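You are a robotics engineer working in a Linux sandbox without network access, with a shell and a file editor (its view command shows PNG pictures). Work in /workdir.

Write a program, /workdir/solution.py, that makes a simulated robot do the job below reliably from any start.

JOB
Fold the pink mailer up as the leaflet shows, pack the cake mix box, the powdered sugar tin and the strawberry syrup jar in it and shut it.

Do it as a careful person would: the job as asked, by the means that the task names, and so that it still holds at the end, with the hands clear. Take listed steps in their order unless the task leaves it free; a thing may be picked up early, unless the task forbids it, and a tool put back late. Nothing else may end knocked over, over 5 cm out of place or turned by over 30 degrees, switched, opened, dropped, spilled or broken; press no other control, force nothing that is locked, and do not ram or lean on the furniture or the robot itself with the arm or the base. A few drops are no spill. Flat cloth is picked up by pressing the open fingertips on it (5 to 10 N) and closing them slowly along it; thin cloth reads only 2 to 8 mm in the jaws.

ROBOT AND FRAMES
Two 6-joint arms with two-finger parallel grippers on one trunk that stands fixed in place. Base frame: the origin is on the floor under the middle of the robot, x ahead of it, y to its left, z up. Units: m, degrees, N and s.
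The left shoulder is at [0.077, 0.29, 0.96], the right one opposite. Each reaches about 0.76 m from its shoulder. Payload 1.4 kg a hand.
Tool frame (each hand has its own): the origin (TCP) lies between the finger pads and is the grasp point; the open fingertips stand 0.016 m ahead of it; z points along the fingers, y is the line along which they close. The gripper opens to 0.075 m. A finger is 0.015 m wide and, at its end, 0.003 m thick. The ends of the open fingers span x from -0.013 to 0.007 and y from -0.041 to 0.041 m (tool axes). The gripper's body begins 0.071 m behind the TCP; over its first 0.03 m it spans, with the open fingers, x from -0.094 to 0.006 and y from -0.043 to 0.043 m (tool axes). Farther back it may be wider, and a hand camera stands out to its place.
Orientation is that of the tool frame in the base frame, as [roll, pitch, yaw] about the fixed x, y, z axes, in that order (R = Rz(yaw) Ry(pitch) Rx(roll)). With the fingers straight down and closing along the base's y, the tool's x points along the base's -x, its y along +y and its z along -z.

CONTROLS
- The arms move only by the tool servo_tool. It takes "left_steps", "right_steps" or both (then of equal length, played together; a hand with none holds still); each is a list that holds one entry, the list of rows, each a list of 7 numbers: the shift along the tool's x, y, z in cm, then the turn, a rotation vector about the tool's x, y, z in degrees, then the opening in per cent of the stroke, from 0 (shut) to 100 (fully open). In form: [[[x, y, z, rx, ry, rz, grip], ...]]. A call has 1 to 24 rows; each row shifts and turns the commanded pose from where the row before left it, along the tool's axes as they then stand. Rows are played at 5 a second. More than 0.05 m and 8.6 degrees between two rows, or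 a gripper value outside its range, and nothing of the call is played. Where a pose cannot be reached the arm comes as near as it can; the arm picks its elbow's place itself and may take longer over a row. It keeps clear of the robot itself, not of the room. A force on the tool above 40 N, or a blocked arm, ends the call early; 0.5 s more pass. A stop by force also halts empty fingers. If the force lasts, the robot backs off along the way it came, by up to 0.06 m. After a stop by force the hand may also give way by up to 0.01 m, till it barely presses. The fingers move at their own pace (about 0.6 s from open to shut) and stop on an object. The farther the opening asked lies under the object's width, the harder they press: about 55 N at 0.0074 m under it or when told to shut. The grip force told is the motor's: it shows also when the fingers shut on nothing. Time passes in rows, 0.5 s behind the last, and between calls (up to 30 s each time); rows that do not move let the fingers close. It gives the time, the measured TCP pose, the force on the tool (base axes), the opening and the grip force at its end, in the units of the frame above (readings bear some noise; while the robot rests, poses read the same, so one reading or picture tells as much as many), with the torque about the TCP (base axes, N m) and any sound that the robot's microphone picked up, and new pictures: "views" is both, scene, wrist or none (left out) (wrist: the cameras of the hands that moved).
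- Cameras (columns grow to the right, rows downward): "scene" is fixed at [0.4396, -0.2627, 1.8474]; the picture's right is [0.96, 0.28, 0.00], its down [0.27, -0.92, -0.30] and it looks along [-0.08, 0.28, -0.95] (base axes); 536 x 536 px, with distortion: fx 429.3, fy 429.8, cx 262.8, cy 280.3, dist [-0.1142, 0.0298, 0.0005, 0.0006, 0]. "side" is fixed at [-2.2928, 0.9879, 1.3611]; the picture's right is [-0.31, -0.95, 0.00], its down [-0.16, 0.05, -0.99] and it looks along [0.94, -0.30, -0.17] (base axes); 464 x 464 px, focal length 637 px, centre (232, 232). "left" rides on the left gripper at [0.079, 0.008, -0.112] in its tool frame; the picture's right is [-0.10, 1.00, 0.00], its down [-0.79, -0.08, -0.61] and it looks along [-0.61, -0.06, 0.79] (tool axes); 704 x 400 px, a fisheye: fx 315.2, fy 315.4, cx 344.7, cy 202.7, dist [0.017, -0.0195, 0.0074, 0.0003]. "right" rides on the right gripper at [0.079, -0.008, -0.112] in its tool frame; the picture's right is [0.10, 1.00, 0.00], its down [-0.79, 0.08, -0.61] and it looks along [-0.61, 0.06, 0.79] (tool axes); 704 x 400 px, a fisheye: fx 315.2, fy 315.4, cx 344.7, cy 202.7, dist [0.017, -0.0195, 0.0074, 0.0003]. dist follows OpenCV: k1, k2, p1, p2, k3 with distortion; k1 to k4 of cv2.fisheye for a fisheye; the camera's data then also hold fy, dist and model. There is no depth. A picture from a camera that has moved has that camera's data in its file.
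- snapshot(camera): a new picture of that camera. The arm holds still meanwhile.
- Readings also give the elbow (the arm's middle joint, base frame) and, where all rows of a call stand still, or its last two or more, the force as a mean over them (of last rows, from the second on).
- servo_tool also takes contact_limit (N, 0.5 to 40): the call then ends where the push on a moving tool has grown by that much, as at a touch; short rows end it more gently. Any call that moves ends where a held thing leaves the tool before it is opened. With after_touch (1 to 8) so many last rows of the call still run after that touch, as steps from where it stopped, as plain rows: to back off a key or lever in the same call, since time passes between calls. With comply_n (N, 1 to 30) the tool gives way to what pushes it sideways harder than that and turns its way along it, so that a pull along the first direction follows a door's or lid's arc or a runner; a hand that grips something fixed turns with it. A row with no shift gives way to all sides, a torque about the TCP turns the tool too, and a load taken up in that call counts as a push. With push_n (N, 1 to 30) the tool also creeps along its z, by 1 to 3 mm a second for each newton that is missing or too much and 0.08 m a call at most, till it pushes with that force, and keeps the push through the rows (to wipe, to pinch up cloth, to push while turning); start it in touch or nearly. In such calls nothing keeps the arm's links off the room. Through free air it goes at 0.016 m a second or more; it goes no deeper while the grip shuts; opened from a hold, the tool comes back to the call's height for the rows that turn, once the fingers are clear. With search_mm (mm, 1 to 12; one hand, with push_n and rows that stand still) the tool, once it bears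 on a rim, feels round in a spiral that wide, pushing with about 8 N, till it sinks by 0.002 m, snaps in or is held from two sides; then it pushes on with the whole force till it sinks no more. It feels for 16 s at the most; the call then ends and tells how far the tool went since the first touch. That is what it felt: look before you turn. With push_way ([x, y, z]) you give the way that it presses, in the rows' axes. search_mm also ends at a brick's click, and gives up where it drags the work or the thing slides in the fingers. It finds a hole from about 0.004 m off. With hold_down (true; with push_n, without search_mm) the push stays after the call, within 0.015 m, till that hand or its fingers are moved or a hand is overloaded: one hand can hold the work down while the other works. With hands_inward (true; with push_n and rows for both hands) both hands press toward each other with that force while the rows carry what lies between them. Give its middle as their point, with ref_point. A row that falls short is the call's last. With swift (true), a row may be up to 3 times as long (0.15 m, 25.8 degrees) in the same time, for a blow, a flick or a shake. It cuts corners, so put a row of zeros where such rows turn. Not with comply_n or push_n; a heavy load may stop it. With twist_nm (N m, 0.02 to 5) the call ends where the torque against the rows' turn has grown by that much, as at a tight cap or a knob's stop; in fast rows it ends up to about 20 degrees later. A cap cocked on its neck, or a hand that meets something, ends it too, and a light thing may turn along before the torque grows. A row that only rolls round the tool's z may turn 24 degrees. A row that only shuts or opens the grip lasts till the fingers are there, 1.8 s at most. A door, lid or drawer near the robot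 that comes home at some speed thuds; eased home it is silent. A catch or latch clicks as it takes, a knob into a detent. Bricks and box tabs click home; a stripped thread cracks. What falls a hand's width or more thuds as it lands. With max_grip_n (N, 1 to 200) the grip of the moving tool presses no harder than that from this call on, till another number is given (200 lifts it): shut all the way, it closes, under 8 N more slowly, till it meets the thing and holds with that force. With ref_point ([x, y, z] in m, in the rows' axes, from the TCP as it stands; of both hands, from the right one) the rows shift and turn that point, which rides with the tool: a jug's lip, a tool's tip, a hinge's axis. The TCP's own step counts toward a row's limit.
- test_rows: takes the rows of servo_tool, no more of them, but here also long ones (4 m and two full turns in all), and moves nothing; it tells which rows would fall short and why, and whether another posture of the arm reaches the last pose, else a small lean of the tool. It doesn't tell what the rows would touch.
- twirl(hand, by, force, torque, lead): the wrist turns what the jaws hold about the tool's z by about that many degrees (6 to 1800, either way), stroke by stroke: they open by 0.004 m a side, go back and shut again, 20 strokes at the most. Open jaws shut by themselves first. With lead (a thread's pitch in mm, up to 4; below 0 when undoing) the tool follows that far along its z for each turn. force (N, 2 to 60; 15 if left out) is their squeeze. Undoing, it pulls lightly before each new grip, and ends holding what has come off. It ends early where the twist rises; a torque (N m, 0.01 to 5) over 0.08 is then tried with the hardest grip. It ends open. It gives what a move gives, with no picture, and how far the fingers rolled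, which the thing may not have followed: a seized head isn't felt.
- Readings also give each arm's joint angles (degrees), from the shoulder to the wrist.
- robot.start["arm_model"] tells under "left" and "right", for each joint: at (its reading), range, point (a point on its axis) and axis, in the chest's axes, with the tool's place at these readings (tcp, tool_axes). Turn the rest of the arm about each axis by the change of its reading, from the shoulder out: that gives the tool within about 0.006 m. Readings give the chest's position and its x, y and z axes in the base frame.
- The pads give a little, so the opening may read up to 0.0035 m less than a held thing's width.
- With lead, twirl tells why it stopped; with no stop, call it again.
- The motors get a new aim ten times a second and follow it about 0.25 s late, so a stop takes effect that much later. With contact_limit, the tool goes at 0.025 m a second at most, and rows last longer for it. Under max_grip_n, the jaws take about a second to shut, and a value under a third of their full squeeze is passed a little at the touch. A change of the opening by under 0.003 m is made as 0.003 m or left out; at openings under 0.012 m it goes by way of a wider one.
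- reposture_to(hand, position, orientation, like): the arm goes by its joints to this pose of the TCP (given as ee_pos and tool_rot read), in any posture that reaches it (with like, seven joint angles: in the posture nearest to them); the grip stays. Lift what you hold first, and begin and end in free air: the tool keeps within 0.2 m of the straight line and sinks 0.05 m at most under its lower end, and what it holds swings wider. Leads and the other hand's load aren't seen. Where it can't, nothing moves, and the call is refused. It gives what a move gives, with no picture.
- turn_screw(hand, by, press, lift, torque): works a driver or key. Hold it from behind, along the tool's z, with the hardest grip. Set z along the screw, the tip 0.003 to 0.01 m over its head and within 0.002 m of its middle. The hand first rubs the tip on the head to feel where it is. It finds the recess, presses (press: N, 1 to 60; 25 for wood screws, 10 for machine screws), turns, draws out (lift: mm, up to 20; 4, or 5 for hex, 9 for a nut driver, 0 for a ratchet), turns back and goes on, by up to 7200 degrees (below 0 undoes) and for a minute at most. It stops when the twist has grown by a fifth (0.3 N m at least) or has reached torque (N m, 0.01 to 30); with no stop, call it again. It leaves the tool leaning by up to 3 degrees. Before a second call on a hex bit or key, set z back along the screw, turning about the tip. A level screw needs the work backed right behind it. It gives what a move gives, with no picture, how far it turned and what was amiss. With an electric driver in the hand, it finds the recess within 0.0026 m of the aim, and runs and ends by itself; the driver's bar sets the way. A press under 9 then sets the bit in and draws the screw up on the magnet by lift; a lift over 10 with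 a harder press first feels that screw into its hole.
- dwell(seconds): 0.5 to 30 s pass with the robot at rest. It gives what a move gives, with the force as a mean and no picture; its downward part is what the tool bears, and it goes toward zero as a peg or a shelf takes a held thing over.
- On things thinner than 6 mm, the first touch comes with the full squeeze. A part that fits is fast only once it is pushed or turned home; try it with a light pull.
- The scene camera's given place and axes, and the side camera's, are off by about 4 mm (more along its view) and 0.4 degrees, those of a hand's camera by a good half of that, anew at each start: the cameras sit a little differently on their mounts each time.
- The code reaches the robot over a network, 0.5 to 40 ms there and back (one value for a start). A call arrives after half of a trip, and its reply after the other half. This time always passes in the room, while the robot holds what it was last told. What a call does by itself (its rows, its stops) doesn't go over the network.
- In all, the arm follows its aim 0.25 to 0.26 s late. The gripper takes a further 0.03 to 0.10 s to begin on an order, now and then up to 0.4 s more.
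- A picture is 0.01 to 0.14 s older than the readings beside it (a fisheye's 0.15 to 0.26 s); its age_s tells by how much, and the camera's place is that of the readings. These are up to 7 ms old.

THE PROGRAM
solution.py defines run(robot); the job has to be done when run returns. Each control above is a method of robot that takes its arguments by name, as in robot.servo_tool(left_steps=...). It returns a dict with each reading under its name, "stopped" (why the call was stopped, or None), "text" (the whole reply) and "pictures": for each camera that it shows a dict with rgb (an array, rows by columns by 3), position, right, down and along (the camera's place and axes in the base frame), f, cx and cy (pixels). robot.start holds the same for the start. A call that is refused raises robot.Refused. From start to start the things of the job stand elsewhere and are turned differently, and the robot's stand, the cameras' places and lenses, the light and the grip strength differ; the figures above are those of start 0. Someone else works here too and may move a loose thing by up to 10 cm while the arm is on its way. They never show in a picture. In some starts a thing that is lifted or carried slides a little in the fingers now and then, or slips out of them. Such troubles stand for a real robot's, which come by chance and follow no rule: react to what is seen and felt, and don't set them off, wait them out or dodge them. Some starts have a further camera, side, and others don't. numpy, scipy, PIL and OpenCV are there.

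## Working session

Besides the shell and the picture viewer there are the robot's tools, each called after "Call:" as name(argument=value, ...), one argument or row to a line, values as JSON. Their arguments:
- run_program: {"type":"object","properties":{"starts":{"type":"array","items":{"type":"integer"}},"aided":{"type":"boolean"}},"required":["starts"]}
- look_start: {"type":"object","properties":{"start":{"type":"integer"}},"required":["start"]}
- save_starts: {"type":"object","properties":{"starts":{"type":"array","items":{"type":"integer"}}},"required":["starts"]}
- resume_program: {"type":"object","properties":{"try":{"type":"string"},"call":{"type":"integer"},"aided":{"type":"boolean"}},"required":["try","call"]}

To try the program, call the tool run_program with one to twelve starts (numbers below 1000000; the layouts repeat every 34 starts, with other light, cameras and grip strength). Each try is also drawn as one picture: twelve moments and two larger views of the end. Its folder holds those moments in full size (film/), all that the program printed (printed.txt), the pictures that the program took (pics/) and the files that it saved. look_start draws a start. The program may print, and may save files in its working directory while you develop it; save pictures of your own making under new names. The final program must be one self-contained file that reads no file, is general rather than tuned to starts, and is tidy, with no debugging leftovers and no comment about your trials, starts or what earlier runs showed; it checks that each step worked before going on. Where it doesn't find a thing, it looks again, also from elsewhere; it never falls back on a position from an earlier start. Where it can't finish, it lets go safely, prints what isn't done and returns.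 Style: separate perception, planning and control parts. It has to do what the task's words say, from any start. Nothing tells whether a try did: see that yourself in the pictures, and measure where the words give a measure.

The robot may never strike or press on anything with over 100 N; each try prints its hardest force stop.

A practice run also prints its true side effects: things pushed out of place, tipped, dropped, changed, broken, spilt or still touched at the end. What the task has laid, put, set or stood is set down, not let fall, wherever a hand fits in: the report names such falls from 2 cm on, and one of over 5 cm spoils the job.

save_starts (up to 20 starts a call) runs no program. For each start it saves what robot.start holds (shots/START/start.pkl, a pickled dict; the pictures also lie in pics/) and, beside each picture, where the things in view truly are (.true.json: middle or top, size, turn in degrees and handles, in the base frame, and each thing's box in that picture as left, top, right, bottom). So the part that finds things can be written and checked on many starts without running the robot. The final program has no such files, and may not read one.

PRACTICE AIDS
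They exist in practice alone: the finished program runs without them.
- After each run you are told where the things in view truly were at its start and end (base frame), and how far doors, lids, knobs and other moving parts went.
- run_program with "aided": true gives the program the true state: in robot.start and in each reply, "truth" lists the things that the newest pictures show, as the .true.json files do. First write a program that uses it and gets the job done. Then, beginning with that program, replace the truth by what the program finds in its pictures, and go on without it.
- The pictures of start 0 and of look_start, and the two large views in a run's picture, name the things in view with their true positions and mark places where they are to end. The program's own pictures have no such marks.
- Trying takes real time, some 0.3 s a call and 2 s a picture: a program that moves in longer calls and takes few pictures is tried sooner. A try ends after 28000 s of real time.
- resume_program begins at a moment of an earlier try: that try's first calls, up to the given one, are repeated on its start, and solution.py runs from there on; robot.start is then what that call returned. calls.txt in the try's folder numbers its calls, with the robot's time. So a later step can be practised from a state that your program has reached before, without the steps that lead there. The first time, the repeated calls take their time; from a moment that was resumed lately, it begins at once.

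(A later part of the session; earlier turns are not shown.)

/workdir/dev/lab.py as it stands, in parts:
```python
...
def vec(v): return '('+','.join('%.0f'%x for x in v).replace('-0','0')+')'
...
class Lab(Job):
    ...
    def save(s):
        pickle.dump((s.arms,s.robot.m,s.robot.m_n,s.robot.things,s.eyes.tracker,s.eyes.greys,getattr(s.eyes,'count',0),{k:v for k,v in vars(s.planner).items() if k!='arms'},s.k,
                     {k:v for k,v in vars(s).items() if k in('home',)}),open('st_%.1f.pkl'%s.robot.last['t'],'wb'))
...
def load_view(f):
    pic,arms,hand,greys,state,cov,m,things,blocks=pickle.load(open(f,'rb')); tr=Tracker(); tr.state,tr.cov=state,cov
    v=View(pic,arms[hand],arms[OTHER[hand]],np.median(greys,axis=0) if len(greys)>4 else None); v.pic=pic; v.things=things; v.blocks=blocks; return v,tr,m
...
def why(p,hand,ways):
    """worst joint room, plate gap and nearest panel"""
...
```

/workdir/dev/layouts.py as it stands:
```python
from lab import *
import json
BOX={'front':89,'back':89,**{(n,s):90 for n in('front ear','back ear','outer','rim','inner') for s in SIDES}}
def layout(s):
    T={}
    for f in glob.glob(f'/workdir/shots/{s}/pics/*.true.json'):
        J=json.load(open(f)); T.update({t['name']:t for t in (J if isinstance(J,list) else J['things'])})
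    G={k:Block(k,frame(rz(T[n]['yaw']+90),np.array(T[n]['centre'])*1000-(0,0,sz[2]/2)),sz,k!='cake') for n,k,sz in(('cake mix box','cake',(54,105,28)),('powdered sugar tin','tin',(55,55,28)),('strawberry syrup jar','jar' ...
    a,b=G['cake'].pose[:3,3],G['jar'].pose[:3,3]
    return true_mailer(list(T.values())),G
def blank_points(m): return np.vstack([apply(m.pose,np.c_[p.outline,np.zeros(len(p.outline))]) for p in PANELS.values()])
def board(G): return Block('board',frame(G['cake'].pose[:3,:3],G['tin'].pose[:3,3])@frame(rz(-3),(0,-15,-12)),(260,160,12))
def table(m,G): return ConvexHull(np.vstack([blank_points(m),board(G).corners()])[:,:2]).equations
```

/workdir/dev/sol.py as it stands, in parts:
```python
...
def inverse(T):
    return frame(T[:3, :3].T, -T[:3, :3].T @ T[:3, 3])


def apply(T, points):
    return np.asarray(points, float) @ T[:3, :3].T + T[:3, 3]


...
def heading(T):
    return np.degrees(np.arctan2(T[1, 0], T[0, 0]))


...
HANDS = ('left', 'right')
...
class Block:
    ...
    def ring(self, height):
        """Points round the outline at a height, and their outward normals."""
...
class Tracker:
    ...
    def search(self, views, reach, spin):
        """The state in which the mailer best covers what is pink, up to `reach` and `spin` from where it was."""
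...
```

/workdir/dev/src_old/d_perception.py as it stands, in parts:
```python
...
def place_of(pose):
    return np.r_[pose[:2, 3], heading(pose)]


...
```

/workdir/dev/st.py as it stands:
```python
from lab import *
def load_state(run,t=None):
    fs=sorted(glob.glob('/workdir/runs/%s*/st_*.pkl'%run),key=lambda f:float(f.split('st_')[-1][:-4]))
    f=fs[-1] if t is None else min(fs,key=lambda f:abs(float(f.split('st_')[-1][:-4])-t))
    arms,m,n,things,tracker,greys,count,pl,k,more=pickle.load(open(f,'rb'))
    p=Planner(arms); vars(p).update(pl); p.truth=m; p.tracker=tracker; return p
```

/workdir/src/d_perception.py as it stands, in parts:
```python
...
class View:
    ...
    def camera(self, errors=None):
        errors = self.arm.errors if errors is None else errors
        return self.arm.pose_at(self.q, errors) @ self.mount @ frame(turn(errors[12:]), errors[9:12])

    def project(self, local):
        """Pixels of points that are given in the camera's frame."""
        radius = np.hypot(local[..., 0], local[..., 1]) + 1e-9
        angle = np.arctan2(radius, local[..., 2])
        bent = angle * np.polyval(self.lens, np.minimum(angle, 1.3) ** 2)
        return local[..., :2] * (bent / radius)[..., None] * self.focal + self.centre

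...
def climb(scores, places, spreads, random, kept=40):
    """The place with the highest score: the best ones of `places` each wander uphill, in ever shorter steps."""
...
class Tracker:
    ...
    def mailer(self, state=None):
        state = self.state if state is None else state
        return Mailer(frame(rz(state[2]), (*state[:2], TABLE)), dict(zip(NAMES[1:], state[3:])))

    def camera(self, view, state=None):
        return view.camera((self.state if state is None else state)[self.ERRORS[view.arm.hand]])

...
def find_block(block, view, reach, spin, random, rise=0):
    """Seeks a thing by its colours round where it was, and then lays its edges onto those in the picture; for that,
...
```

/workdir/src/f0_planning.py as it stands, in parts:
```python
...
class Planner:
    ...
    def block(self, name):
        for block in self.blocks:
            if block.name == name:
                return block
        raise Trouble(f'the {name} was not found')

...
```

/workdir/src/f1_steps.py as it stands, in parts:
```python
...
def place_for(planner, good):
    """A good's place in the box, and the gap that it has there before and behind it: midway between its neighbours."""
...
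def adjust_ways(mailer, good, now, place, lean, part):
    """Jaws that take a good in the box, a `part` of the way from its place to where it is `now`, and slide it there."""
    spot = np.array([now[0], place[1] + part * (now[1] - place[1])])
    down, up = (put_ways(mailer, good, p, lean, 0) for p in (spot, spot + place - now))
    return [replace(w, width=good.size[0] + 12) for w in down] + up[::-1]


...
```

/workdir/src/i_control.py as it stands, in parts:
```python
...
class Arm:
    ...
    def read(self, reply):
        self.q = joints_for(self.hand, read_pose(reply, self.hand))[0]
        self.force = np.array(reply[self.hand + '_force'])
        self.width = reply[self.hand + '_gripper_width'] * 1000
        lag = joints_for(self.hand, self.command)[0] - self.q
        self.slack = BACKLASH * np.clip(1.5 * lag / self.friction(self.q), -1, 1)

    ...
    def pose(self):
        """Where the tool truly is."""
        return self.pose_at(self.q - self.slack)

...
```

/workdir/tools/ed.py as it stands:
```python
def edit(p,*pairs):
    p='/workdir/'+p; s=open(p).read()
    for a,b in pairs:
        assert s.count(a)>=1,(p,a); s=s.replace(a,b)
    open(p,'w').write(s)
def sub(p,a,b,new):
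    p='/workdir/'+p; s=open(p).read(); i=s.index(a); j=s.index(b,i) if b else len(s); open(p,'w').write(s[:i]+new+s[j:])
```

```bash
cd /workdir; awk '/^== 0 /,/^== 2/' runs/106_start331/log.txt | cut -c1-200;  awk '/^== 7 /,/^== 17/' runs/106_start331/log.txt | cut -c1-200
```

```text
== 0 get_bearings() t=0 call 0 cpu 0
   001  c(-72,188,79) d(1,0,0) | M(276,188,-11)
   007  008r:0/0 | 
   find leaflet 008r 0.54 (560,511,-52,0)
   find board 008r 0.62 (588,-77,58,0)
   find cake 008r 0.86 (639,-5,63,12) d(-1,6)
   find tin 008r 0.72 (575,-76,58,12) d(-4,3)
   find jar 008r 0.88 (559,-161,58,12) d(-1,4)
   find leaflet 018r 0.52 (557,517,-56,0)
   find board 018r 0.59 (583,-68,59,0)
   find cake 018r 0.86 (643,-7,62,12) d(3,4)
   find tin 018r 0.72 (575,-76,59,12) d(-4,3)
   find jar 018r 0.88 (562,-159,59,12) d(2,6)
   find board 019l 0.60 (598,-83,59,0) d(4,0)
   find cake 019l 0.49 (618,3,62,12) d(-22,14)
   find tin 019l 0.79 (584,-80,59,12) d(5,-1)
   find jar 019l 0.61 (566,-167,59,12) d(6,-2)
53 s: done with finding the things
== 1 fold(('inner', 1),) t=53 call 38 cpu 21
  stand inner (325,180,-90) 0.40 
 -38  shoveR board 0.86 (385,-337,13) cam118 lean(-19,-12) || (396,-365,58) cam118 lean(-19,-12)
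   find board 020r 0.26 (598,-83,59,0) d(4,0)
     slid  R e(-7,-1,-8) F(-2,5,16) w0.0 g43 | 
   find board 021r 0.58 (598,-105,60,0) d(3,7)
   find cake 021r 0.68 (639,-36,64,12) d(0,4)
   find tin 021r 0.80 (582,-103,60,12) d(2,6)
   find jar 021r 0.91 (566,-189,60,12) d(3,7)
  stand inner (325,180,-90) 0.40 
 -59  dragRL 0.71 (140,0,4) cam162 lean(-5,-21) || (-75,30,4) cam-103 lean(-1,22)
   022  d(2,5,0) | 
     slid  R e(-1,-10,-6) F(1,4,8) w0.0 g43 L e(8,-2,-3) F(-2,2,4) w0.0 g43 | M(264,106,-34)
   024  c(-3,-9,4) d(-1,0,1) | 
  stand inner (325,180,-90) 0.40 
 -79  dragRL 0.75 (140,0,3) cam-83 lean(0,0) || (-80,110,3) cam120 lean(0,0)
   026  026r:79/120 027l:100/137 | 
     slid  R e(-2,-3,-3) F(3,3,8) w0.0 g41 L e(24,-14,-1) F(-2,0,0) w0.0 g42 | M(251,83,-42)
   028  c(-18,-19,11) | 
  stand inner (325,180,-90) 0.40 
 -98  dragRL 0.75 (140,0,3) cam-75 lean(0,0) || (-80,110,3) cam-93 lean(0,0)
   030 FAILED 030r:71/130 031l:88/114 | 
  dragRL 0.75 (140,0,3) cam-75 lean(0,0) || (-80,110,3) cam-92 lean(0,0)
   034 FAILED 034r:70/131 035l:87/115 | 
     slid  R e(0,-5,-2) F(5,2,8) w0.0 g43 L e(11,-8,-4) F(-4,0,3) w0.0 g40 | M(247,88,-56)
   036  c(-40,-19,20) | 
  stand inner (325,180,-90) 0.40 
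 -127  dragRL 0.81 (140,0,3) cam-60 lean(0,0) || (-140,35,4) cam139 lean(3,22)
!? 170.3 l (row 11: the arm would meet the robot's body; short by 0.017 m and 6.0 degrees; no cl
!? 170.3 l (row 11: the arm would meet the robot's body; short by 0.013 m and 6.0 degrees; no cl
!? 170.3 l (row 11: the arm would meet the robot's body; short by 0.004 m and 2.0 degrees; no cl
   038 FAILED 038r:68/126 039l:71/105 | 
  dragRL 0.81 (140,0,3) cam-60 lean(0,0) || (-140,35,4) cam139 lean(3,22)
!? 189.4 l (row 8: the arm would meet the robot's body; short by 0.011 m and 3.0 degrees; no cle
!? 189.4 l (row 10: the arm would meet the robot's body; short by 0.013 m and 4.0 degrees; no cl
   042 FAILED 042r:68/126 043l:74/106 | 
     slid  R e(10,14,-2) F(-2,-3,7) w0.0 g43 L e(17,1,-4) F(-4,-1,5) w0.0 g43 | M(296,131,-74)
   044  c(3,11,2) | 
  stand inner (325,180,-90) 0.40 
 -157  dragRL 1.00 (140,0,3) cam-46 lean(0,0) || (-140,0,3) cam168 lean(0,0)
     slid  R e(-2,2,-2) F(5,0,7) w0.0 g43 L e(15,-2,-1) F(-1,0,0) w0.0 g43 | M(280,151,-80)
   048  c(-22,2,7) | 
  stand inner (325,180,-90) 0.40 
 -174  dragRL 1.00 (140,0,3) cam-37 lean(0,0) || (-140,0,3) cam175 lean(0,0)
     slid  R e(4,0,-3) F(-5,-1,7) w0.0 g43 L e(26,-9,-2) F(-2,0,0) w0.0 g44 | M(292,146,-78)
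   052  c(-19,-5,8) | 
 -193  pinch_liftL 1.00 (191,0,4) cam-90 lean(2,0)
     shut  L e(-3,4,-8) F(0,-3,20) w66.2 g13 | 
     top 50  L e(-4,6,-6) F(1,-1,13) w65.5 g9 | r.ri=4 r.in=45
   055  | r.ri=-0 r.in=20
277 s: done with creasing a side, shove, drag, drag, drag, drag, drag, drag, pinch_lift
== 2 fold(('inner', -1),) t=277 call 224 cpu 94
== 7 fold(('front ear', -1),) t=624 call 572 cpu 152
 -572  front_earLR 0.83 (-113,-143,41) cam-29 lean(-15,15) || (45,-70,45) cam4 lean(42,-3)
!? 623.9 l (row 13: the arm would meet the robot's body; short by 0.01 m and 6.0 degrees; no cle
!? 623.9 l (row 13: the arm would meet the robot's body; short by 0.009 m and 6.0 degrees; no cl
!? 623.9 l (row 13: the arm would meet the robot's body; short by 0.009 m and 6.0 degrees; no cl
!? 623.9 l (row 14: the arm would meet the robot's body; short by 0.005 m and 2.0 degrees; no cl
     sweep  L e(-2,-8,4) F(-2,2,-2) w0.0 g44 R e(-2,1,3) F(-1,1,5) w2.6 g29 | l.frea=172
REALIGN left False (16,3)
   106  | l.frea=91
654 s: done with folding a front ear in, front_ear
== 8 raise_back() t=654 call 607 cpu 157
 -607  crankL 0.07 (-106,102,44) cam-90 lean(0,3)
     gripped  L e(-1,0,0) F(0,1,0) w2.2 g56 | l.baea=90
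     cranked  L e(-3,6,2) F(1,-2,6) w2.2 g56 | M(378,189,-94) ba=42 r.in=19 l.baea=71
     eased  L e(-1,2,3) F(1,1,6) w2.6 g12 | 
     pin  L e(-1,2,4) F(0,3,9) w3.3 g12 | M(371,190,-95)
     pin  L e(0,7,8) F(0,3,11) w4.4 g12 | ba=44
     eased  L e(1,-7,-6) F(1,0,4) w3.0 g9 | ba=36
     pin  L e(1,-11,-6) F(0,4,9) w3.0 g10 | M(359,192,-96) ba=39
     pin  L e(3,-3,-1) F(0,2,10) w3.3 g13 | ba=42 l.baea=74
     pin  L e(5,3,6) F(-1,1,12) w4.1 g13 | M(350,198,-101) l.baea=78
     eased  L e(3,-8,-6) F(2,0,6) w3.0 g7 | ba=38 l.baea=73
     pin  L e(4,-23,-17) F(0,3,8) w3.0 g8 | M(341,198,-100) ba=42 l.baea=76
     pin  L e(5,-14,-9) F(0,2,8) w3.3 g10 | l.baea=78
     pin  L e(7,-8,-2) F(0,-2,14) w3.7 g12 | M(337,202,-103) l.baea=82
     stop  L e(7,-8,-2) F(0,-1,14) w3.7 g12 | 
     held  L e(8,-8,-2) F(-1,-1,14) w2.2 g56 | M(329,211,-109) ba=44 l.baea=86
 -668   109  109r:83/134 c(-72,30,-18) d(0,5,1) ba+44 r.ou+4 l.baea-16 | ba=38 l.baea=83
  stand box (380,95,-90) 0.10 
 -673   110  ba+24 l.baea-18 | M(375,95,-92)
 -678!! 723.1 row 14 (left hand): the force on the tool passed its limit at 41 N (the readings are from after the stop)
723 s: tilt_back broke off: stopped in row 14 (left hand): the force on the tool passed its limit at 41 N (the readings are from after the stop); the commanded pose is now the measured one
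   111  fr-9 ba+4 r.ou+3 l.baea-17 | fr=91 ba=35
 -683!? 724.3 l (row 5: the arm would meet the robot's body; short by 0.008 m and 1.0 degrees; no cle
!? 724.3 l (row 6: the arm would meet the robot's body; short by 0.015 m and 2.0 degrees; no cle
!? 724.3 l (row 6: the arm would meet the robot's body; short by 0.006 m and 1.0 degrees; no cle
!? 724.3 l (row 7: the arm would meet the robot's body; short by 0.014 m and 2.0 degrees; no cle
!? 724.3 l (row 8: the arm would meet the robot's body; short by 0.02 m and 3.0 degrees; no clea
!! 726.4 row 5 (left hand): the force on the tool passed its limit at 63 N (the readings are from after the stop)
726 s: tilt_back broke off: stopped in row 5 (left hand): the force on the tool passed its limit at 63 N (the readings are from after the stop); the commanded pose is now the measured one
   112  d(6,5,1) fr-14 ba+17 r.frea-4 r.in-6 r.wi-3 l.baea-16 | 
 -693!? 727.6 l (row 3: the arm would meet the robot's body; short by 0.004 m and 1.0 degrees; no cle
!? 727.6 l (row 4: the arm would meet the robot's body; short by 0.012 m and 2.0 degrees; no cle
!? 727.6 l (row 5: the arm would meet the robot's body; short by 0.023 m and 4.0 degrees; no cle
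!? 727.6 l (row 5: the arm would meet the robot's body; short by 0.015 m and 2.0 degrees; anothe
!? 727.6 l (row 6: the arm would meet the robot's body; short by 0.022 m and 3.0 degrees; anothe
!! 729.5 row 4 (left hand): the force on the tool passed its limit at 48 N (the readings are from after the stop)
730 s: tilt_back broke off: stopped in row 4 (left hand): the force on the tool passed its limit at 48 N (the readings are from after the stop); the commanded pose is now the measured one
REALIGN right False (22,3)
   113  fr-15 ba+19 r.frea-4 r.baea+3 r.in-5 r.wi-3 l.baea-16 | 
732 s: stopped raising the back wall: the back wall does not stand
Not done: raising the back wall, rolling a side in, packing the goods, folding a wing, shutting the lid
== 17 put_board_back() t=735 call 711 cpu 183
```

```bash
cd /workdir; for d in runs/096_* runs/105_* runs/106_*; do awk -v n=$(basename $d) '/ crank[LR] /{printf "\n%s %s %s %s ",n,$2,$3,$NF} /cranked /{printf "%s ",substr($0,index($0,"|")+2)} /eased/{printf "E"} /  pin /{printf "p"} /== 9/{printf " ok"}' $d/log.txt; done | cut -c1-130; echo; sed -n '/^def crank_ways/,/^def crank_side/p' src/f1_steps.py; sed -n 1,166p src/j_moves.py
```

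```text
096_start247 crankL 0.44 lean(0,21) M(384,135,-92) ba=60 l.baea=72 Epppp ok
096_start263 crankL 0.12 lean(0,15) M(381,127,-83) ba=54 l.baea=69 Epppp ok
096_start272 crankL 0.29 lean(0,9) M(393,153,-95) ba=55 l.baea=72 Epppp ok
096_start277 crankL 0.46 lean(0,18) M(385,188,-87) ba=59 l.baea=72 Epppp ok
096_start282 crankL 0.41 lean(0,12) M(414,130,-91) ba=57 l.baea=69 Epppp ok
096_start283 crankL 0.25 lean(0,18) M(402,216,-78) ba=60 l.baea=70 Epppp ok
096_start284 crankL 0.43 lean(0,21) M(394,223,-93) ba=63 l.baea=71 Epppp ok
096_start287 crankR 0.36 lean(0,15) M(374,-87,-84) ba=45 li=-4 r.baea=73 EppEpppp ok
096_start288 crankL 0.38 lean(0,15) M(402,137,-86) ba=57 l.baea=70 EppEpppp ok
096_start290 crankL 0.45 lean(0,12) M(399,219,-101) ba=58 l.baea=71 Epppp ok
096_start292 crankL 0.42 lean(0,18) M(399,220,-94) ba=62 l.baea=71 Epppp ok
096_start293 crankL 0.47 lean(0,21) M(403,122,-78) ba=60 l.baea=70 Epppp ok
105_start312 crankL 0.44 lean(0,15) M(379,185,-95) ba=56 l.baea=71 Epppp ok
105_start313 crankL 0.22 lean(0,15) M(410,181,-73) ba=62 l.baea=67 Epppp ok
105_start314 crankL 0.43 lean(0,18) M(386,90,-92) ba=62 l.baea=68 Epppp ok
105_start315 crankL 0.29 lean(0,9) M(382,226,-92) ba=52 l.baea=72 Epppp ok
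105_start316 crankL 0.37 lean(0,15) M(395,161,-90) ba=55 l.baea=69 Epppp ok
105_start317 crankL 0.32 lean(0,18) M(406,212,-78) ba=63 l.baea=70 Epppp ok
105_start318 crankL 0.45 lean(0,18) M(415,230,-88) ba=62 l.baea=70 Epppp ok
105_start320 crankL 0.21 lean(0,6) M(401,152,-91) ba=50 l.baea=70 Epppp ok
105_start321 crankR -0.07 lean(0,18) M(423,-218,-120) ba=58 r.baea=74 Epppp ok
105_start322 crankL 0.47 lean(0,18) M(408,134,-88) ba=62 l.baea=71 Epppp ok
105_start323 crankL 0.44 lean(0,21) M(392,130,-85) ba=60 l.baea=70 Epppp ok
106_start315 crankL 0.40 lean(0,12) M(393,209,-94) ba=55 l.baea=72 Epppp ok
106_start318 crankL 0.44 lean(0,15) M(407,236,-94) ba=57 l.baea=72 Epppp ok
106_start319 crankL 0.38 lean(0,15) M(403,240,-92) ba=58 l.baea=70 Epppp ok
106_start321 crankR 0.45 lean(0,21) M(399,-126,-87) ba=58 r.baea=72 Epppp ok
106_start324 crankL 0.46 lean(0,18) M(380,192,-96) ba=57 l.baea=73 Epppp ok
106_start325 crankL 0.44 lean(0,18) M(411,161,-81) ba=61 l.baea=69 Epppp ok
106_start326 crankL 0.33 lean(0,18) M(408,169,-76) ba=54 l.baea=71 EpEppEpppp ok
106_start327 crankL 0.47 lean(0,15) M(412,136,-77) ba=63 l.baea=67 Epppp ok
106_start328 crankL 0.23 lean(0,9) M(408,150,-101) ba=54 l.baea=70 Epppp ok
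106_start329 crankL 0.33 lean(0,9) M(403,129,-90) ba=55 l.baea=68 Epppp ok
106_start330 crankL 0.46 lean(0,18) M(401,98,-92) ba=65 l.baea=69 Epppp ok
106_start331 crankL 0.07 lean(0,3) M(378,189,-94) ba=42 r.in=19 l.baea=71 EppEpppEppp

def crank_ways(mailer, side, spot, lean, stroke, back, splay, ahead, stop=92):
    """Jaws that take a standing back ear at `spot`. They first turn with it, so that the back wall rises
    by `stroke` while the mailer slides `ahead`, and then press it down to its stop while it pivots between
    them and the hand leans `back`. The ear is splayed, to keep the fingers off the front ear."""
    name, M, first = ('back ear', side), mailer.pose, mailer.angle('back')
    ear = mailer.bent({name: 90}).frames()[name]
    point = apply(inverse(M) @ ear, (side * spot[0], spot[1], CARD / 2))
    start = way(M, point, -90, (0, lean), CARD, angles={name: 90, 'back': first}, touch=(name,))
    pad = np.array([-4, 0, 8])

    def turned(wall, part, slip=0.0):
        angles, carry = {name: 90 - part * splay, 'back': wall}, shift(*part * ahead * M[:3, 1])
        pose = carry @ mailer.bent(angles).frames()[name] @ inverse(ear) @ start.pose @ about(ry(slip), pad)
        return replace(start, pose=pose, angles=angles, carry=carry)

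    rise = []
    for t in np.linspace(0, 1, 5):
        w = turned(first + t * stroke, t)
        rise.append(w.pressing(M, np.array([0, min(ahead / 8, 3), -6]) * (t > 0), apply(inverse(w.pose) @ w.carry @ M, (side * 90, 5, 0))))
    rest = stop - first - stroke
    press = [turned(stop - rest + t * rest, 1, t * rest + t * t * back).pressing(M, (0, -2, -11), pad) for t in np.linspace(0, 1, 5)]
    out = 22 * cos(min(mailer.angle(name), 90))
    opened = replace(start, width=40 + 2 * out).moved(M, x=side * out)
    return [opened.moved(M, y=-25, z=45), opened] + rise + press


def crank_side(mailer):
# ---------------------------------------------------------------------------------------------
# Control: the moves
# ---------------------------------------------------------------------------------------------

PIN_TRIES = ((9, 0), (9, 1), (9, 2.5), (8, 2.5), (8, 4))        # the squeeze, and the pull that is added, in N


class Hands:
    """Makes the planned moves, each after a look from right above its place."""

    def __init__(self, rig):
        self.rig, self.arms, self.move = rig, rig.arms, rig.move
        self.planner = Planner(rig.arms)
        self.eyes = Eyes(rig, self.planner)

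    @property
    def mailer(self):
        return self.planner.mailer

    def go(self, goals, **options):
        """Takes the hands to their goals through free air. If a route is barred or there is none,
        another one is sought, for which an idle hand may be parked."""
        idle = {hand: PARKED[hand] for hand in HANDS if hand != self.planner.keeper and not self.arms[hand].busy()}
        for attempt in range(5):
            route = self.planner.route({**idle, **goals} if attempt % 2 else goals, attempt)
            try:
                if route:
                    self.move(route, step=40, hold=2, **options)
                    break
            except (Barred, Short):
                for hand in route:
                    self.rig.realign(hand)
        else:
            raise Barred('no free route for the arms')
        for hand in route:
            self.rig.realign(hand)

    def reach(self, paths):
        """Goes to the first waypoints, with an idle hand out of the way of them all."""
        goals = {hand: ways[0] for hand, ways in paths.items()}
        for hand, ways in paths.items():
            other = self.arms[OTHER[hand]]
            if other.hand not in (*paths, self.planner.keeper) and arms_gap(self.planner.rate(hand, ways)[1], [Stance(other, other.goal)]) < 3:
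                goals[other.hand] = PARKED[other.hand]
        self.go(goals)

    def watch(self, target, **wish):
        """Pictures of the place at `target`, taken with the hands that are free."""
        paths = viewing_plan(self.planner, target, **wish).ways(self.mailer)
        return self.look(paths) if paths else []

    def glance(self, target, swing, pitch, far):
        """A picture of the place at `target`, taken with the hand that is best placed."""
        paths = self.planner.best([o for hand in HANDS for o in viewing_options(hand, target, swing, pitch, 0, far)]).ways(self.mailer)
        return self.look(paths) if paths else []

    def look(self, paths):
        """Pictures from the paths' first waypoints, or from as near to them as the hands get."""
        try:
            self.reach(paths)
        except Stopped:
            self.rig.wait()
        return [self.eyes.view(hand) for hand in paths]

    def survey(self, *loose):
        """Looks at the mailer, from other sides if need be. The `loose` creases may stand at any angle."""
        for swing, pitch, far, reach in ((0, 8, 340, 130), (25, 20, 400, 130), (-25, 0, 400, 180), (0, 15, 470, 260)):
            views = self.watch(apply(self.mailer.pose, (0, 15, 25)), swing=swing, pitch=pitch, far=far)
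            if views and self.eyes.follow(views, loose, reach):
                return views
        raise Trouble('the mailer is not to be seen')

    def approach(self, planning, *args):
        """Plans a move, goes to where it begins and looks from there. Gives each hand's waypoints as they then are due."""
        for attempt in range(4):
            plan = planning(self.planner, *args)
            if not plan.options:
                raise Trouble('the hands do not reach there')
            planned = plan.ways(self.mailer)
            self.note('%s%s %.2f' % (planning.__name__[:-5], ''.join(h[0].upper() for h in planned), plan.value), *[w[1] for w in planned.values()])  # dev
            self.reach(planned)
            seen = self.eyes.follow([self.eyes.view(hand) for hand in planned], reach=90)
            due = plan.ways(self.mailer)
            if not seen and attempt == 0:
                self.survey()
            elif all(max(np.divide(apart(a.pose, b.pose), (15, 8))) < 1 for hand in due for a, b in zip(planned[hand], due[hand])):
                return due
        raise Trouble('the mailer does not stay in its place')

    def let_go(self, hand):
        """Takes the force off, opens the jaws a little and draws them back till they are clear."""
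        arm = self.arms[hand]
        if self.planner.keeper == hand:
            self.planner.keeper = None
        self.rig.relax(hand)
        self.rig.grip(hand, min(OPEN, max(arm.width + 12, 28)))
        here = arm.goal
        ends = [here.moved(here.pose, z=-back).moved(np.eye(4), z=up) for back, up in ((40, 0), (60, 0), (80, 0), (25, 45), (60, 30), (0, 70))]
        end = max(ends, key=lambda w: self.planner.rate(hand, [replace(w, room=20)])[0])
        self.move({hand: [here.moved(here.pose, z=-20), end]}, step=20)

    def withdraw(self, hands=None):
        """Frees the hands that are near things; without `hands`, all but one that keeps hold of the mailer."""
        for hand in hands or [h for h in HANDS if h != self.planner.keeper]:
            arm = self.arms[hand]
            if arm.holding or Stance(arm, Way(arm.pose(), arm.width)).clearance(self.mailer, self.planner.blocks, (), 20) < 1:
                try:
                    self.let_go(hand)
                except Stopped:
                    pass
        self.eyes.pushed(8, 3, 2)

    def slide(self, paths, press, pull):
        """Presses shut fingertips on a flat thing and takes it along. The arms are soft, so they have to
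        `pull` as hard as friction asks; a single hand pulls on, a little harder each time, till it is there."""
        level = np.eye(4)
        self.move({hand: [ways[1].moved(level, z=8)] for hand, ways in paths.items()})
        self.rig.settle(list(paths), 4, 2)
        self.move({hand: [ways[1].moved(level), ways[1].pressing(level, (0, 0, -press))] for hand, ways in paths.items()}, step=10)
        pulled = {}
        for hand, ways in paths.items():
            along = apply(ways[-2].pose, tip()) - apply(ways[1].pose, tip())
            pulled[hand] = [w.pressing(level, pull * along / max(np.linalg.norm(along), 15) - (0, 0, press)) for w in ways[2:-1]]
        self.move(pulled, step=10, hold=1)
        for hand in paths if len(paths) == 1 else ():
            self.catch_up(hand, 0.7 * press)
        self.note('slid', level, *paths, truth=1)  # dev
        ends = {hand: ways[-2].moved(level, *-self.arms[hand].miss()[:2]) for hand, ways in paths.items()}
        self.move({hand: [w.pressing(level, (0, 0, -press)), w, w.moved(level, z=45)] for hand, w in ends.items()}, step=15)

    def catch_up(self, hand, most):
        """Adds to a hand's sideways force, up to `most` N, till it has reached its goal."""
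        arm = self.arms[hand]
        for _ in range(8):
            lag = arm.miss() * (1, 1, 0)
            force = arm.goal.force + lag / max(np.linalg.norm(lag) / 2.5, 13)
            if np.linalg.norm(lag) < 9 or np.linalg.norm(force[:2]) > most or abs(arm.miss()[2]) > 15:
                return
            self.move({hand: [replace(arm.goal, force=force)]}, hold=1)

    def drag(self, target):
        """Slides the mailer with both hands. It slips a little under them, so they aim beyond the target."""
        self.slide(self.approach(drag_plan, blend(self.mailer.pose, target, 1.12)), DRAG_PRESS, 0.5 * DRAG_PRESS)
        self.eyes.pushed(10, 4, 0.5, target)

    def hover(self, plan, block):
        """Goes to where a one-handed move on a thing begins, and looks whether it still stands there,
        which shut jaws may hide. Gives the hand and its waypoints."""
        if not plan.options:
            raise Trouble(f'the hands do not reach the {block.name}')
        (hand, planned), = plan.ways(self.mailer).items()
        self.note('%s %s %.2f' % (plan.options[0].make.__name__[:-5] + hand[0].upper(), block.name, plan.value), planned[1], planned[-1])  # dev
        self.reach({hand: planned})
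        if self.eyes.find(block, [self.eyes.view(hand)], 20, 8, 7 * (block.name != 'board')) <= SURE and planned[0].width:
            raise Trouble(f'the {block.name} is no longer in its place')
        due = plan.ways(self.mailer)[hand]
        room, room_before = (min(self.arms[hand].joints(w.pose)[1] for w in ways) for ways in (due, planned))
        if room < min(room_before, 3) - 3:
            raise Trouble(f'the {block.name} is farther off than it seemed')
        return hand, due

    def shove(self, by):
        """Shifts the board, with all that stands on it."""
        hand, ways = self.hover(shove_plan(self.planner, by), self.planner.block('board'))
        self.slide({hand: ways}, BOARD_PRESS, 0.17 * BOARD_PRESS)
        for block in riders(self.planner):
```

```bash
cd /workdir; ls dev; cat dev/vis.py | head -40; sed -n '/^def find_block/,$p' src/d_perception.py; sed -n '/^class Block/,/^def find_block/p' src/d_perception.py
```

```text
__pycache__
body.py
core.py
flat.py
kin.py
lab.py
layouts.py
leaflets.pkl
pre_head.py
pre_lid.py
s29a.pkl
sk.py
sol.py
src_old
st.py
vis.py
x1.py
x2.py
import sys; sys.path[:0]=['/workdir/dev','/workdir/tools']
from layouts import *
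def draw(tr,v,rgb,state=None):
    o=tr.outline(v,None,state); im=rgb.copy(); im[v.free<1]//=2
    for p,f,b in zip(o.at,o.found(),o.band): cv2.circle(im,tuple(np.int32(p*8)),12,((0,255,0) if not b else (0,200,255)) if f else (255,0,0),-1,cv2.LINE_AA,3)
    return im
if __name__=='__main__':
  ims=[]
  for s in map(int,sys.argv[1:]):
    r=pickle.load(open(f'/workdir/shots/{s}/start.pkl','rb')); arms={h:Arm(h,r) for h in HANDS}; m,G=layout(s)
    t=time.time(); V=[View(r['pictures'][h],arms[h],arms[OTHER[h]]) for h in HANDS]; tr=Tracker(); t1=time.time()
    tr.state=tr.search(V,350,180); g=tr.state[:3].copy(); t2=time.time(); tr.state,tr.cov=tr.fit(V); t3=time.time()
    print(s,g-np.r_[m.pose[:2,3],heading(m.pose)],tr.state[:3]-np.r_[m.pose[:2,3],heading(m.pose)],["%d/%d"%tr.support([v]) for v in V])
    ims.append(np.hstack([draw(tr,v,r['pictures'][h]['rgb']) for v,h in zip(V,HANDS)]))
  Image.fromarray(np.vstack(ims[:4])).save('/workdir/v/m.png')
def old_shot(f):
    h='left' if 'left' in f[-10:] else 'right'
    pic,P,Fq,err,w,m,oth=pickle.load(open(f,'rb')); p=fake(0,0,0); a=p.arms[h]; a.errors=err; a.q=joints_for(h,Fq)[0]; a.slack=a.q-a.joints(P)[0]; a.width=w
    b=p.arms[OTHER[h]]; b.q=oth[b.hand][2]; b.width=oth[b.hand][1]; b.errors[6:9]=oth[b.hand][0][:3,3]-forward(b.hand,b.q)[:3,3]
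    return View(pic,a,b,np.zeros(2)),m,pic
def find_block(block, view, reach, spin, random, rise=0):
    """Seeks a thing by its colours round where it was, and then lays its edges onto those in the picture; for that,
    it may lie about `rise` higher or lower. Gives the thing, and how well the view shows it there (about 1 if in full)."""
    z, marks, camera, eye = block.pose[2, 3], marks_of(block), inverse(view.camera()), view.camera()[:3, 3]
    maps = {name: cv2.blur(view.colour(name), (3, 3)) for name in {m[0] for m in marks}}

    def posed(places):
        """Poses for places (x, y, heading) that go on along the line of sight till they are higher by their fourth number."""
        poses = poses_of(places[:, :3], z)
        rays = eye - poses[:, :3, 3] - (0, 0, block.size[2] / 2)
        poses[:, :3, 3] += rays * places[:, 3:] / rays[:, 2:]
        return poses

    def likeness(places):
        poses, score, full = camera @ posed(places), 0, 0
        for name, weight, points, normals in marks:
            local = carried(poses, points)
            facing = ramp(((carried(poses, points + normals) - local) * unit(local)).sum(-1), -0.1, -0.35)
            score = score + weight * (read_map(maps[name], view.project(local)) * facing).mean(1)
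            full = full + max(weight, 0) * facing.mean(1)
        return score / np.maximum(full, 0.8)

    scale = np.array([1, 1, 0 if block.round else 1, 0])
    count = int(np.clip(300 + 60 * reach ** 2 / block.size[0] ** 2 * (1 if block.round else 1 + spin / 30), 0, 6000))
    places = np.r_[place_of(block.pose), 0] + random.uniform(-1, 1, (count, 4)) * (reach, reach, spin, 0) * scale
    places[::2, 2] += 180 * (block.name == 'cake')
    place = climb(likeness, places, np.outer((.3, .12, .05), (block.size[0], block.size[0], 60, 0) * scale), random, 16)
    quality = likeness(place[None])[0]
    if block.name != 'leaflet' and quality > 0.2:
        image, (one, other) = np.log(view.rgb + 0.08), edge_pairs(block, view, posed(place[None])[0])

        def sharpness(places):
            a, b = (view.project(carried(camera @ posed(places), points)) for points in (one, other))
            step = np.linalg.norm(read_map(image, a) - read_map(image, b), axis=-1)
            return ((step / (step + 0.5) * read_map(view.free, a) * read_map(view.free, b)).mean(1) + 0.3 * likeness(places) -
                    0.004 * (places[:, 3] / max(rise, 1)) ** 2)

        scale = scale + (0, 0, 0, rise / 3)
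        place = climb(sharpness, place + random.normal(0, 3, (600, 4)) * scale, np.outer((1.5, .8, .4, .25), scale), random, 8)
    return block.at(posed(place[None])[0]), quality


def edge_pairs(block, view, pose):
    """Pairs of points that a view shows on the two sides of a thing's edges."""
    eye = apply(inverse(pose), view.camera()[:3, 3])
    pairs = []
    if block.round:
        flanks = np.array([side * unit(np.cross(eye, (0, 0, 1))) for side in SIDES]).repeat(8, 0)
        points = flanks * block.size[0] / 2 + np.outer(np.tile(np.linspace(5, 25, 8), 2), (0, 0, 1))
        pairs.append([points + way * flanks * 1.3 * np.linalg.norm(eye) / view.focal[0] for way in SIDES])
    for height in [block.size[2], 0] + [LID_FOOT] * (block.name == 'jar'):
        points, normals = block.ring(height)
        rays = points - eye
        across = unit(np.cross(np.cross(normals, (0, 0, 1)), rays)) * 1.3 * np.linalg.norm(rays, axis=1)[:, None] / view.focal[0]
        shown = ((normals * unit(rays)).sum(1) < -0.1) | (height == block.size[2])
        pairs.append(np.array([points + across, points - across])[:, shown])
    return np.concatenate(pairs, axis=1)
```

```bash
cd /workdir; cat > /tmp/t7.py <<'EOF'
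import sys; sys.path.insert(0,'/workdir/dev')
from st import *
ims=[]
for tag in ('074r','075r'):
    v,tr,m=load_view('/workdir/runs/106_start327/v_%s.pkl'%tag); im=v.pic['rgb'].copy()
    b=[b for b in v.blocks if b.name=='cake'][0]
    f,q=find_block(b,v,20,8,np.random.default_rng(0),7); print(tag,vec(place_of(b.pose)),vec(place_of(f.pose)),f.pose[2,3],q)
    for blk,c in((b,(0,255,0)),(f,(255,0,0))):
        for h in (0,blk.size[2]):
            for p in v.project(apply(inverse(v.camera())@blk.pose,blk.ring(h)[0])): cv2.circle(im,tuple(np.int32(p)),1,c,-1)
    ims.append(im)
Image.fromarray(np.vstack(ims)).save('/workdir/v/m.png')
p=load_state('106_start327',600); g=p.block('cake'); print(vec(place_of(p.mailer.pose)),(inverse(p.mailer.pose)@g.pose)[:3,3], heading(inverse(p.mailer.pose)@g.pose))
now=(inverse(p.mailer.pose)@g.pose)[:2,3]
for hand in HANDS:
  for lean in (21,26,32):
    for part in (1,.5,.3): print(hand,lean,part,why(p,hand,adjust_ways(p.mailer,g,now,place_for(p,g)[0],lean,part)))
EOF
OMP_NUM_THREADS=1 python3 /tmp/t7.py; sed -n '/^class Stance/,/^def arms_gap/p' src/f0_planning.py; sed -n '/^def marks_of/,/^def find_block/p' src/d_perception.py
```

```text
074r (558,-183,148) (566,-180,148) 748.1827972649393 0.8223972359095608
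075r (565,-180,148) (565,-179,148) 747.6763275912714 0.7661117851960891
(396,93,-91) [-43.   -9.8   3. ] 179.60691453741353
left 21 1 1[ 8fl:B15] 2[ -2l.in:[3,58,-38]] 3[ -9fl:B15] 4[ -4fl:B15]
left 21 0.5 1[ 2fl:B15] 2[ -3fl:B15] 3[ -15fl:B15] 4[ -10fl:B15]
left 21 0.3 1[ -1fl:B15] 2[ -6fl:B15] 3[ -17fl:B15] 4[ -12fl:B15]
left 26 1 2[ -3l.ri:[-9,62,-48]] 3[ 5l.ri:[3,63,-58]]
left 26 0.5 2[ -3l.ri:[-9,62,-48]] 3[ 3fl:B15] 4[ 7li:[-94,-47,-62]]
left 26 0.3 2[ -3l.ri:[-9,62,-48]] 3[ 0fl:B15] 4[ 5li:[-94,-47,-62]]
left 32 1 2[ -3l.ou:[3,66,-58]] 3[ 4l.in:[3,63,-58]]
left 32 0.5 2[ -3l.ou:[3,66,-58]] 3[ 4l.in:[3,63,-58]]
left 32 0.3 2[ -3l.ou:[3,66,-58]] 3[ 4l.in:[3,63,-58]]
right 21 1 0[j3=73/r4 ] 1[j3=65/r6 ] 2[ -2l.in:[3,58,-38]] 3[ 0li:[-94,-63,-62]] 4[ 4li:[-94,15,-62]] 5[j3=70/r6 ]
right 21 0.5 0[j3=75/r1 ] 1[j3=66/r4 10li:[-94,-66,-62]] 2[ -2l.in:[3,58,-38]] 3[ -3li:[-90,63,-58]] 4[j3=64/r6 -2li:[-94,-47,-62]] 5[j3=72/r4 ]
right 21 0.3 0[j3=76/r-0 ] 1[j3=67/r3 8li:[-94,-49,-62]] 2[ -2l.in:[3,58,-38]] 3[ -2li:[-84,60,-48]] 4[j3=65/r5 -2li:[-94,-47,-62]] 5[j3=73/r3 ]
right 26 1 2[ -3l.ri:[-9,62,-48]] 3[ 5l.ri:[3,63,-58]]
right 26 0.5 2[ -3l.ri:[-9,62,-48]] 3[ 3li:[-94,-63,-62]] 4[ 7li:[-94,-47,-62]]
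right 26 0.3 2[ -3l.ri:[-9,62,-48]] 3[ 1li:[-94,-31,-62]] 4[ 5li:[-94,-47,-62]]
right 32 1 2[ -3l.ou:[3,66,-58]] 3[ 4l.in:[3,63,-58]]
right 32 0.5 2[ -3l.ou:[3,66,-58]] 3[ 4l.in:[3,63,-58]]
right 32 0.3 2[ -3l.ou:[3,66,-58]] 3[ 4l.in:[3,63,-58]]
class Stance:
    """An arm at a waypoint, with what is needed to measure its clearance."""

    def __init__(self, arm, w):
        (q, self.room), self.mount = arm.joints(w.pose), MOUNT[arm.hand]
        self.pose, self.width, self.load, self.spare = w.pose, w.width, arm.load, max(w.room - 12, 0) / 2
        self.true = balls(links(arm.hand, q + arm.offsets), w.width) + arm.base_error
        if w.force.any():
            q = q + arm.torques(q, w) / STIFFNESS
            self.room = min(self.room, room_of(q) + 2)
        self.read = balls(links(arm.hand, q), w.width)

    def ease(self):
        """Room to the joint limits and to the robot's body: 1 is ample, 0 is none."""
        return min(self.room / 7, self.body_room())

    def body_room(self):
        """Room to the trunk's plate and to the arm's own foot."""
        over = np.concatenate([self.read, self.true])[:, ::2] - (160, 868)
        plate = np.where(over.max(1) > 0, np.hypot(*np.maximum(over, 0).T), over.max(1)) - np.tile(RADII, 2)
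        foot = np.linalg.norm((self.read - self.mount).clip((-np.inf, -np.inf, 20)) - (0, 0, 20), axis=1) - RADII
        return min((plate.min() + 4) / 14, (foot[:HAND_BALLS + 5].min() - 55) / 20)

    def clearance(self, mailer, blocks=(), touch=(), wanted=12, shy=0):
        """Room to the table, the mailer and the blocks, in parts of what is wanted. An upright lid counts as `shy` mm thicker."""
        hand = hand_points(self.width)
        points = np.vstack([apply(self.pose, np.vstack([hand, self.load])), self.true[HAND_BALLS:]])
        radii = np.r_[np.zeros(len(hand) + len(self.load)), RADII[HAND_BALLS:]]
        frames = np.array(list(mailer.frames().values()) + [b.pose for b in blocks])
        edges = np.concatenate([EDGES] + [[b.edges] for b in blocks])
        middle, half = np.array([(CARD / 2, 0)] * len(EDGES) + [(b.size[2] / 2,) * 2 for b in blocks]).T[:, :, None]
        local = (points - frames[:, None, :3, 3]) @ frames[:, :3, :3]
        beside = (local[..., :2] @ edges[..., :2].transpose(0, 2, 1) + edges[:, None, :, 2]).max(-1)
        gaps = np.hypot(beside.clip(0), (np.abs(local[..., 2] - middle) - half).clip(0)) - radii
        gaps[LID_PANELS] -= shy * (mailer.angle('back') > 45)
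        height = points[:, 2] - radii - TABLE - CARD
        if touch:
            fingers = np.arange(len(points)) < (len(hand) if 'palm' in touch else 2 * len(FINGER))
            flat = (frames[:, 2, 2] > 0.99) & (np.abs(frames[:, 2, 3] - TABLE) < 10)
            met = [i for i, name in enumerate(NAMES + [b.name for b in blocks]) if name in touch or (flat[i] and name in PANELS)]
            gaps[np.ix_(met, fingers)] = np.inf
            height[fingers] += np.where(hand[fingers[:len(hand)], 2] > -20, np.inf, 4)
        return min(gaps.min() - 3, height.min()) / wanted


def arms_gap(one, other):
def marks_of(block):
    """What a thing looks like: (colour, weight, points, their normals), in its own frame."""
    x, y, height = block.size
    top = np.array(list(product(np.linspace(-.4, .4, 5) * x, np.linspace(-.4, .4, 7) * y, [height])))
    top = top[outside(top, block.edges) < -4]
    rim, normals = block.ring(height)
    around, up = rim + 8 * normals, np.array([[0, 0, 1.]])

    def sides(*heights, axes=(0, 1)):
        chosen = np.abs(normals[:, axes]).any(1)
        return np.vstack([block.ring(z)[0][chosen] for z in heights]), np.vstack([normals[chosen]] * len(heights))

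    def printed(xs, ys):
        return apply(SHEET, list(product(xs, ys, [0]))), SHEET[None, :3, 2]

    return {'leaflet': [('pink', 1.3, *printed(np.add.outer((-135, 0, 135), (-35, 0, 35)).ravel(), (42, 68))),
                        ('pink', 1, *printed((-135, 0, 135), (135, 155, 230))),
                        ('pink', -1.5, *printed((-290, -250, -205, -68, 68, 205, 250, 290), (40, 70, 145, 230))),
                        ('pink', -1.5, *printed(range(-180, 181, 45), (-45, -15, 8, 103)))],
            'board': [('wood', 1.4, top, up), ('wood', 1, rim - 8 * normals, up), ('wood', -1.2, around, up)],
            'tin': [('white', 0.5, top, up), ('blue', 0.4, rim - 1.5 * normals, up), ('white', -0.2, around, up), ('blue', 2, *sides(6, 14, 22))],
            'jar': [('gold', 1, top, up), ('gold', -0.8, rim + 6 * normals, unit(up - normals)), ('red', 0.7, *sides(29)), ('gold', -1, *sides(5, 20))],
            'cake': [('cream', 1, top[top[:, 0] < 12], up), ('red', 0.6, top[top[:, 0] > 12], up),
                     ('cream', -0.5, around, up), ('cream', -0.3, top[top[:, 0] > 14], up), ('red', 0.5, *sides(6, 22, axes=[0]))]}[block.name]


def find_block(block, view, reach, spin, random, rise=0):
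```

View /workdir/v/m.png

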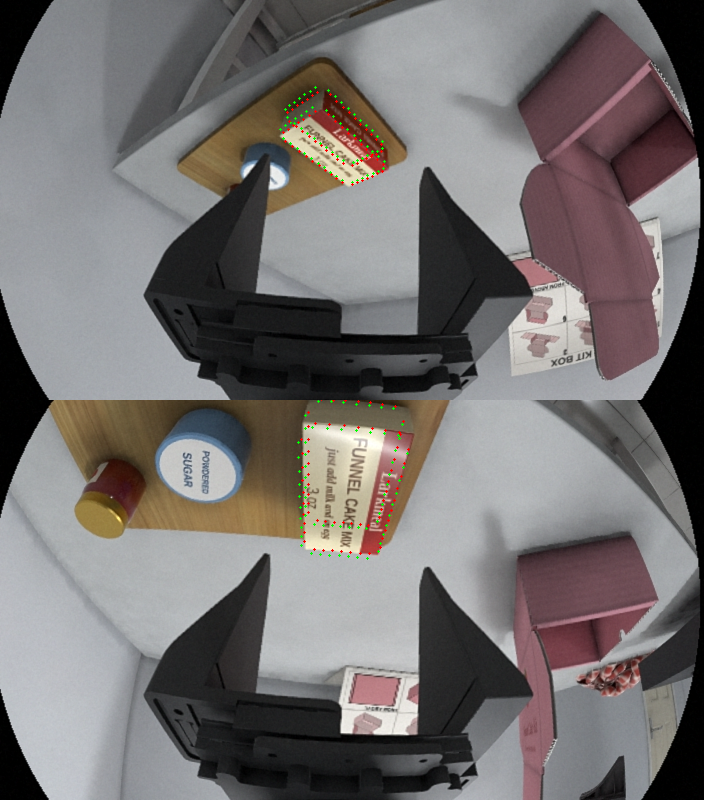

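```bash
cd /workdir; cat > /tmp/t8.py <<'EOF'
import sys; sys.path.insert(0,'/workdir/dev')
from st import *
import re
rows=[]
for d in sorted(glob.glob('/workdir/runs/10[56]_*')):
    L=open(d+'/log.txt').read().split('\n')
    for i,l in enumerate(L):
        m=re.search(r'(pack|fetch)[LR] (cake|tin|jar)',l)
        if not m or (len(sys.argv)>1 and m[2] not in sys.argv[1:]): continue
        n=next((re.search(r'find (\w+) (\d+[lr])',x) for x in L[i+1:i+4] if 'find' in x),None)
        if not n: continue
        v,tr,mm=load_view(d+'/v_%s.pkl'%n[2]); b=[b for b in v.blocks if b.name==m[2]][0]
        t=[t for k,t in v.things.items() if b.name in k.split() and 'centre' in t][0]; c=1000*np.array(t['centre'][:2])
        E=np.array([((find_block(b,v,20,8,np.random.default_rng(s),7)[0].pose[:2,3]-c)@b.pose[:2,:2]) for s in range(8)])
        rows.append(E); sp=np.abs(E-np.median(E,0)).max()
        if sp>3 or np.abs(E).max()>8: print(d[-12:],m[2],n[2],'prior',vec((b.pose[:2,3]-c)@b.pose[:2,:2]),*map(vec,E))
E=np.vstack(rows); print(len(rows),'rms',np.sqrt((E**2).mean(0)),'>8:',(np.abs(E).max(1)>8).mean())
EOF
OMP_NUM_THREADS=1 python3 /tmp/t8.py cake; sed -n '/^def climb/,/^def /p' src/*.py
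```

```text
105_start313 cake 085r prior (-10,7) (-10,9) (-10,9) (-10,8) (-10,8) (-10,9) (-10,9) (-10,8) (-10,9)
105_start316 cake 084r prior (9,9) (8,10) (8,10) (8,10) (8,10) (8,10) (9,10) (8,10) (8,10)
105_start316 cake 086l prior (-1,14) (4,12) (4,13) (4,12) (4,13) (4,12) (4,12) (4,12) (4,12)
105_start320 cake 084l prior (-2,-4) (-8,0) (-8,-1) (-8,-1) (-8,0) (-8,0) (-8,0) (-8,0) (-8,-1)
105_start321 cake 093r prior (-7,-13) (0,-12) (0,-12) (-5,20) (-3,-5) (-3,-5) (0,-11) (0,-12) (-1,-10)
105_start321 cake 095r prior (-6,-11) (1,-13) (-2,-4) (-2,-6) (1,-12) (1,-12) (1,-12) (1,-12) (1,-12)
105_start323 cake 079r prior (-9,-3) (-11,-4) (-11,-3) (-11,-3) (-10,-3) (-11,-3) (-10,-2) (-11,-2) (-10,-3)
105_start323 cake 081l prior (-11,-1) (-9,-1) (-9,0) (-9,0) (-9,0) (-9,0) (-9,0) (-9,0) (-9,0)
106_start315 cake 092l prior (-4,-2) (-4,0) (-3,0) (-4,0) (-4,-11) (-4,1) (-4,0) (-4,0) (-4,0)
106_start318 cake 105r prior (-8,-7) (-8,-9) (-8,-9) (-8,-9) (-8,-9) (-8,-9) (-8,-9) (-8,-9) (-8,-9)
106_start321 cake 086r prior (-8,-15) (-4,-15) (-7,-9) (-4,-15) (-6,-9) (-3,-15) (-3,-15) (-3,-15) (-4,-15)
106_start325 cake 081r prior (5,-5) (8,-7) (8,-6) (8,-7) (8,-7) (8,-7) (8,-7) (8,-7) (8,-7)
106_start327 cake 075r prior (0,-3) (2,-4) (2,-4) (2,-4) (2,-4) (2,-3) (2,-20) (2,-4) (2,-20)
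106_start329 cake 077r prior (-4,8) (0,10) (0,10) (0,10) (0,10) (0,10) (0,10) (0,10) (0,10)
30 rms [5.3 6.8] >8: 0.3625
def climb(scores, places, spreads, random, kept=40):
    """The place with the highest score: the best ones of `places` each wander uphill, in ever shorter steps."""
    places = places[np.argsort(-scores(places))[:kept]]
    for spread in spreads:
        tried = places[:, None] + random.normal(0, 1, (len(places), 20, len(spread))) * spread * (np.arange(20) > 0)[:, None]
        values = scores(tried.reshape(-1, len(spread))).reshape(-1, 20)
        places = tried[np.arange(len(tried)), values.argmax(1)]
    return places[values.max(1).argmax()]


def family(name):
```

```bash
cd /workdir; cat > /tmp/e2.py <<'EOF'
from ed import *
edit('src/d_perception.py',
('''        place = climb(sharpness, place + random.normal(0, 3, (600, 4)) * scale, np.outer((1.5, .8, .4, .25), scale), random, 8)
''','''        back = np.r_[block.pose[:2, 3] - place[:2], 0, 0]
        between = np.outer(np.linspace(-0.3, 1.3, 1500).clip(0, 1), back * (np.linalg.norm(back) < 30))
        place = climb(sharpness, place + between + random.normal(0, 3, (1500, 4)) * scale, np.outer((1.5, .8, .4, .25), scale), random, 12)
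'''))
EOF
PYTHONPATH=tools python3 /tmp/e2.py; time OMP_NUM_THREADS=1 python3 /tmp/t8.py cake
```

```text
105_start313 cake 085r prior (-10,7) (-10,8) (-10,9) (-10,9) (-10,8) (-10,8) (-10,8) (-10,9) (-10,8)
105_start316 cake 084r prior (9,9) (8,10) (8,10) (8,10) (8,10) (8,10) (8,10) (8,10) (8,10)
105_start316 cake 086l prior (-1,14) (4,12) (4,13) (4,12) (4,12) (4,13) (4,13) (4,12) (4,12)
105_start320 cake 084l prior (-2,-4) (-8,-1) (-8,0) (-8,-1) (-8,0) (-8,-1) (-8,-1) (-8,0) (-8,0)
105_start321 cake 093r prior (-7,-13) (0,-12) (0,-12) (0,-12) (-3,-5) (-3,-6) (0,-11) (0,-11) (-3,-5)
105_start321 cake 095r prior (-6,-11) (-2,-6) (1,-12) (0,-10) (1,-11) (1,-12) (1,-12) (-2,-6) (1,-12)
105_start323 cake 079r prior (-9,-3) (-11,-3) (-11,-3) (-11,-3) (-10,-3) (-11,-2) (-11,-3) (-10,-3) (-10,-3)
105_start323 cake 081l prior (-11,-1) (-9,0) (-9,0) (-9,0) (-9,0) (-9,0) (-9,0) (-9,0) (-9,0)
106_start318 cake 105r prior (-8,-7) (-8,-9) (-8,-9) (-8,-9) (-8,-9) (-8,-9) (-8,-9) (-8,-9) (-8,-9)
106_start321 cake 086r prior (-8,-15) (-3,-15) (-3,-15) (-3,-15) (-3,-15) (-3,-15) (-4,-15) (-3,-15) (-3,-15)
106_start329 cake 077r prior (-4,8) (0,10) (0,10) (0,10) (0,10) (0,10) (0,10) (0,10) (0,10)
30 rms [5.3 6.5] >8: 0.3416666666666667
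real	0m35.580s
user	0m35.184s
sys	0m0.099s
```

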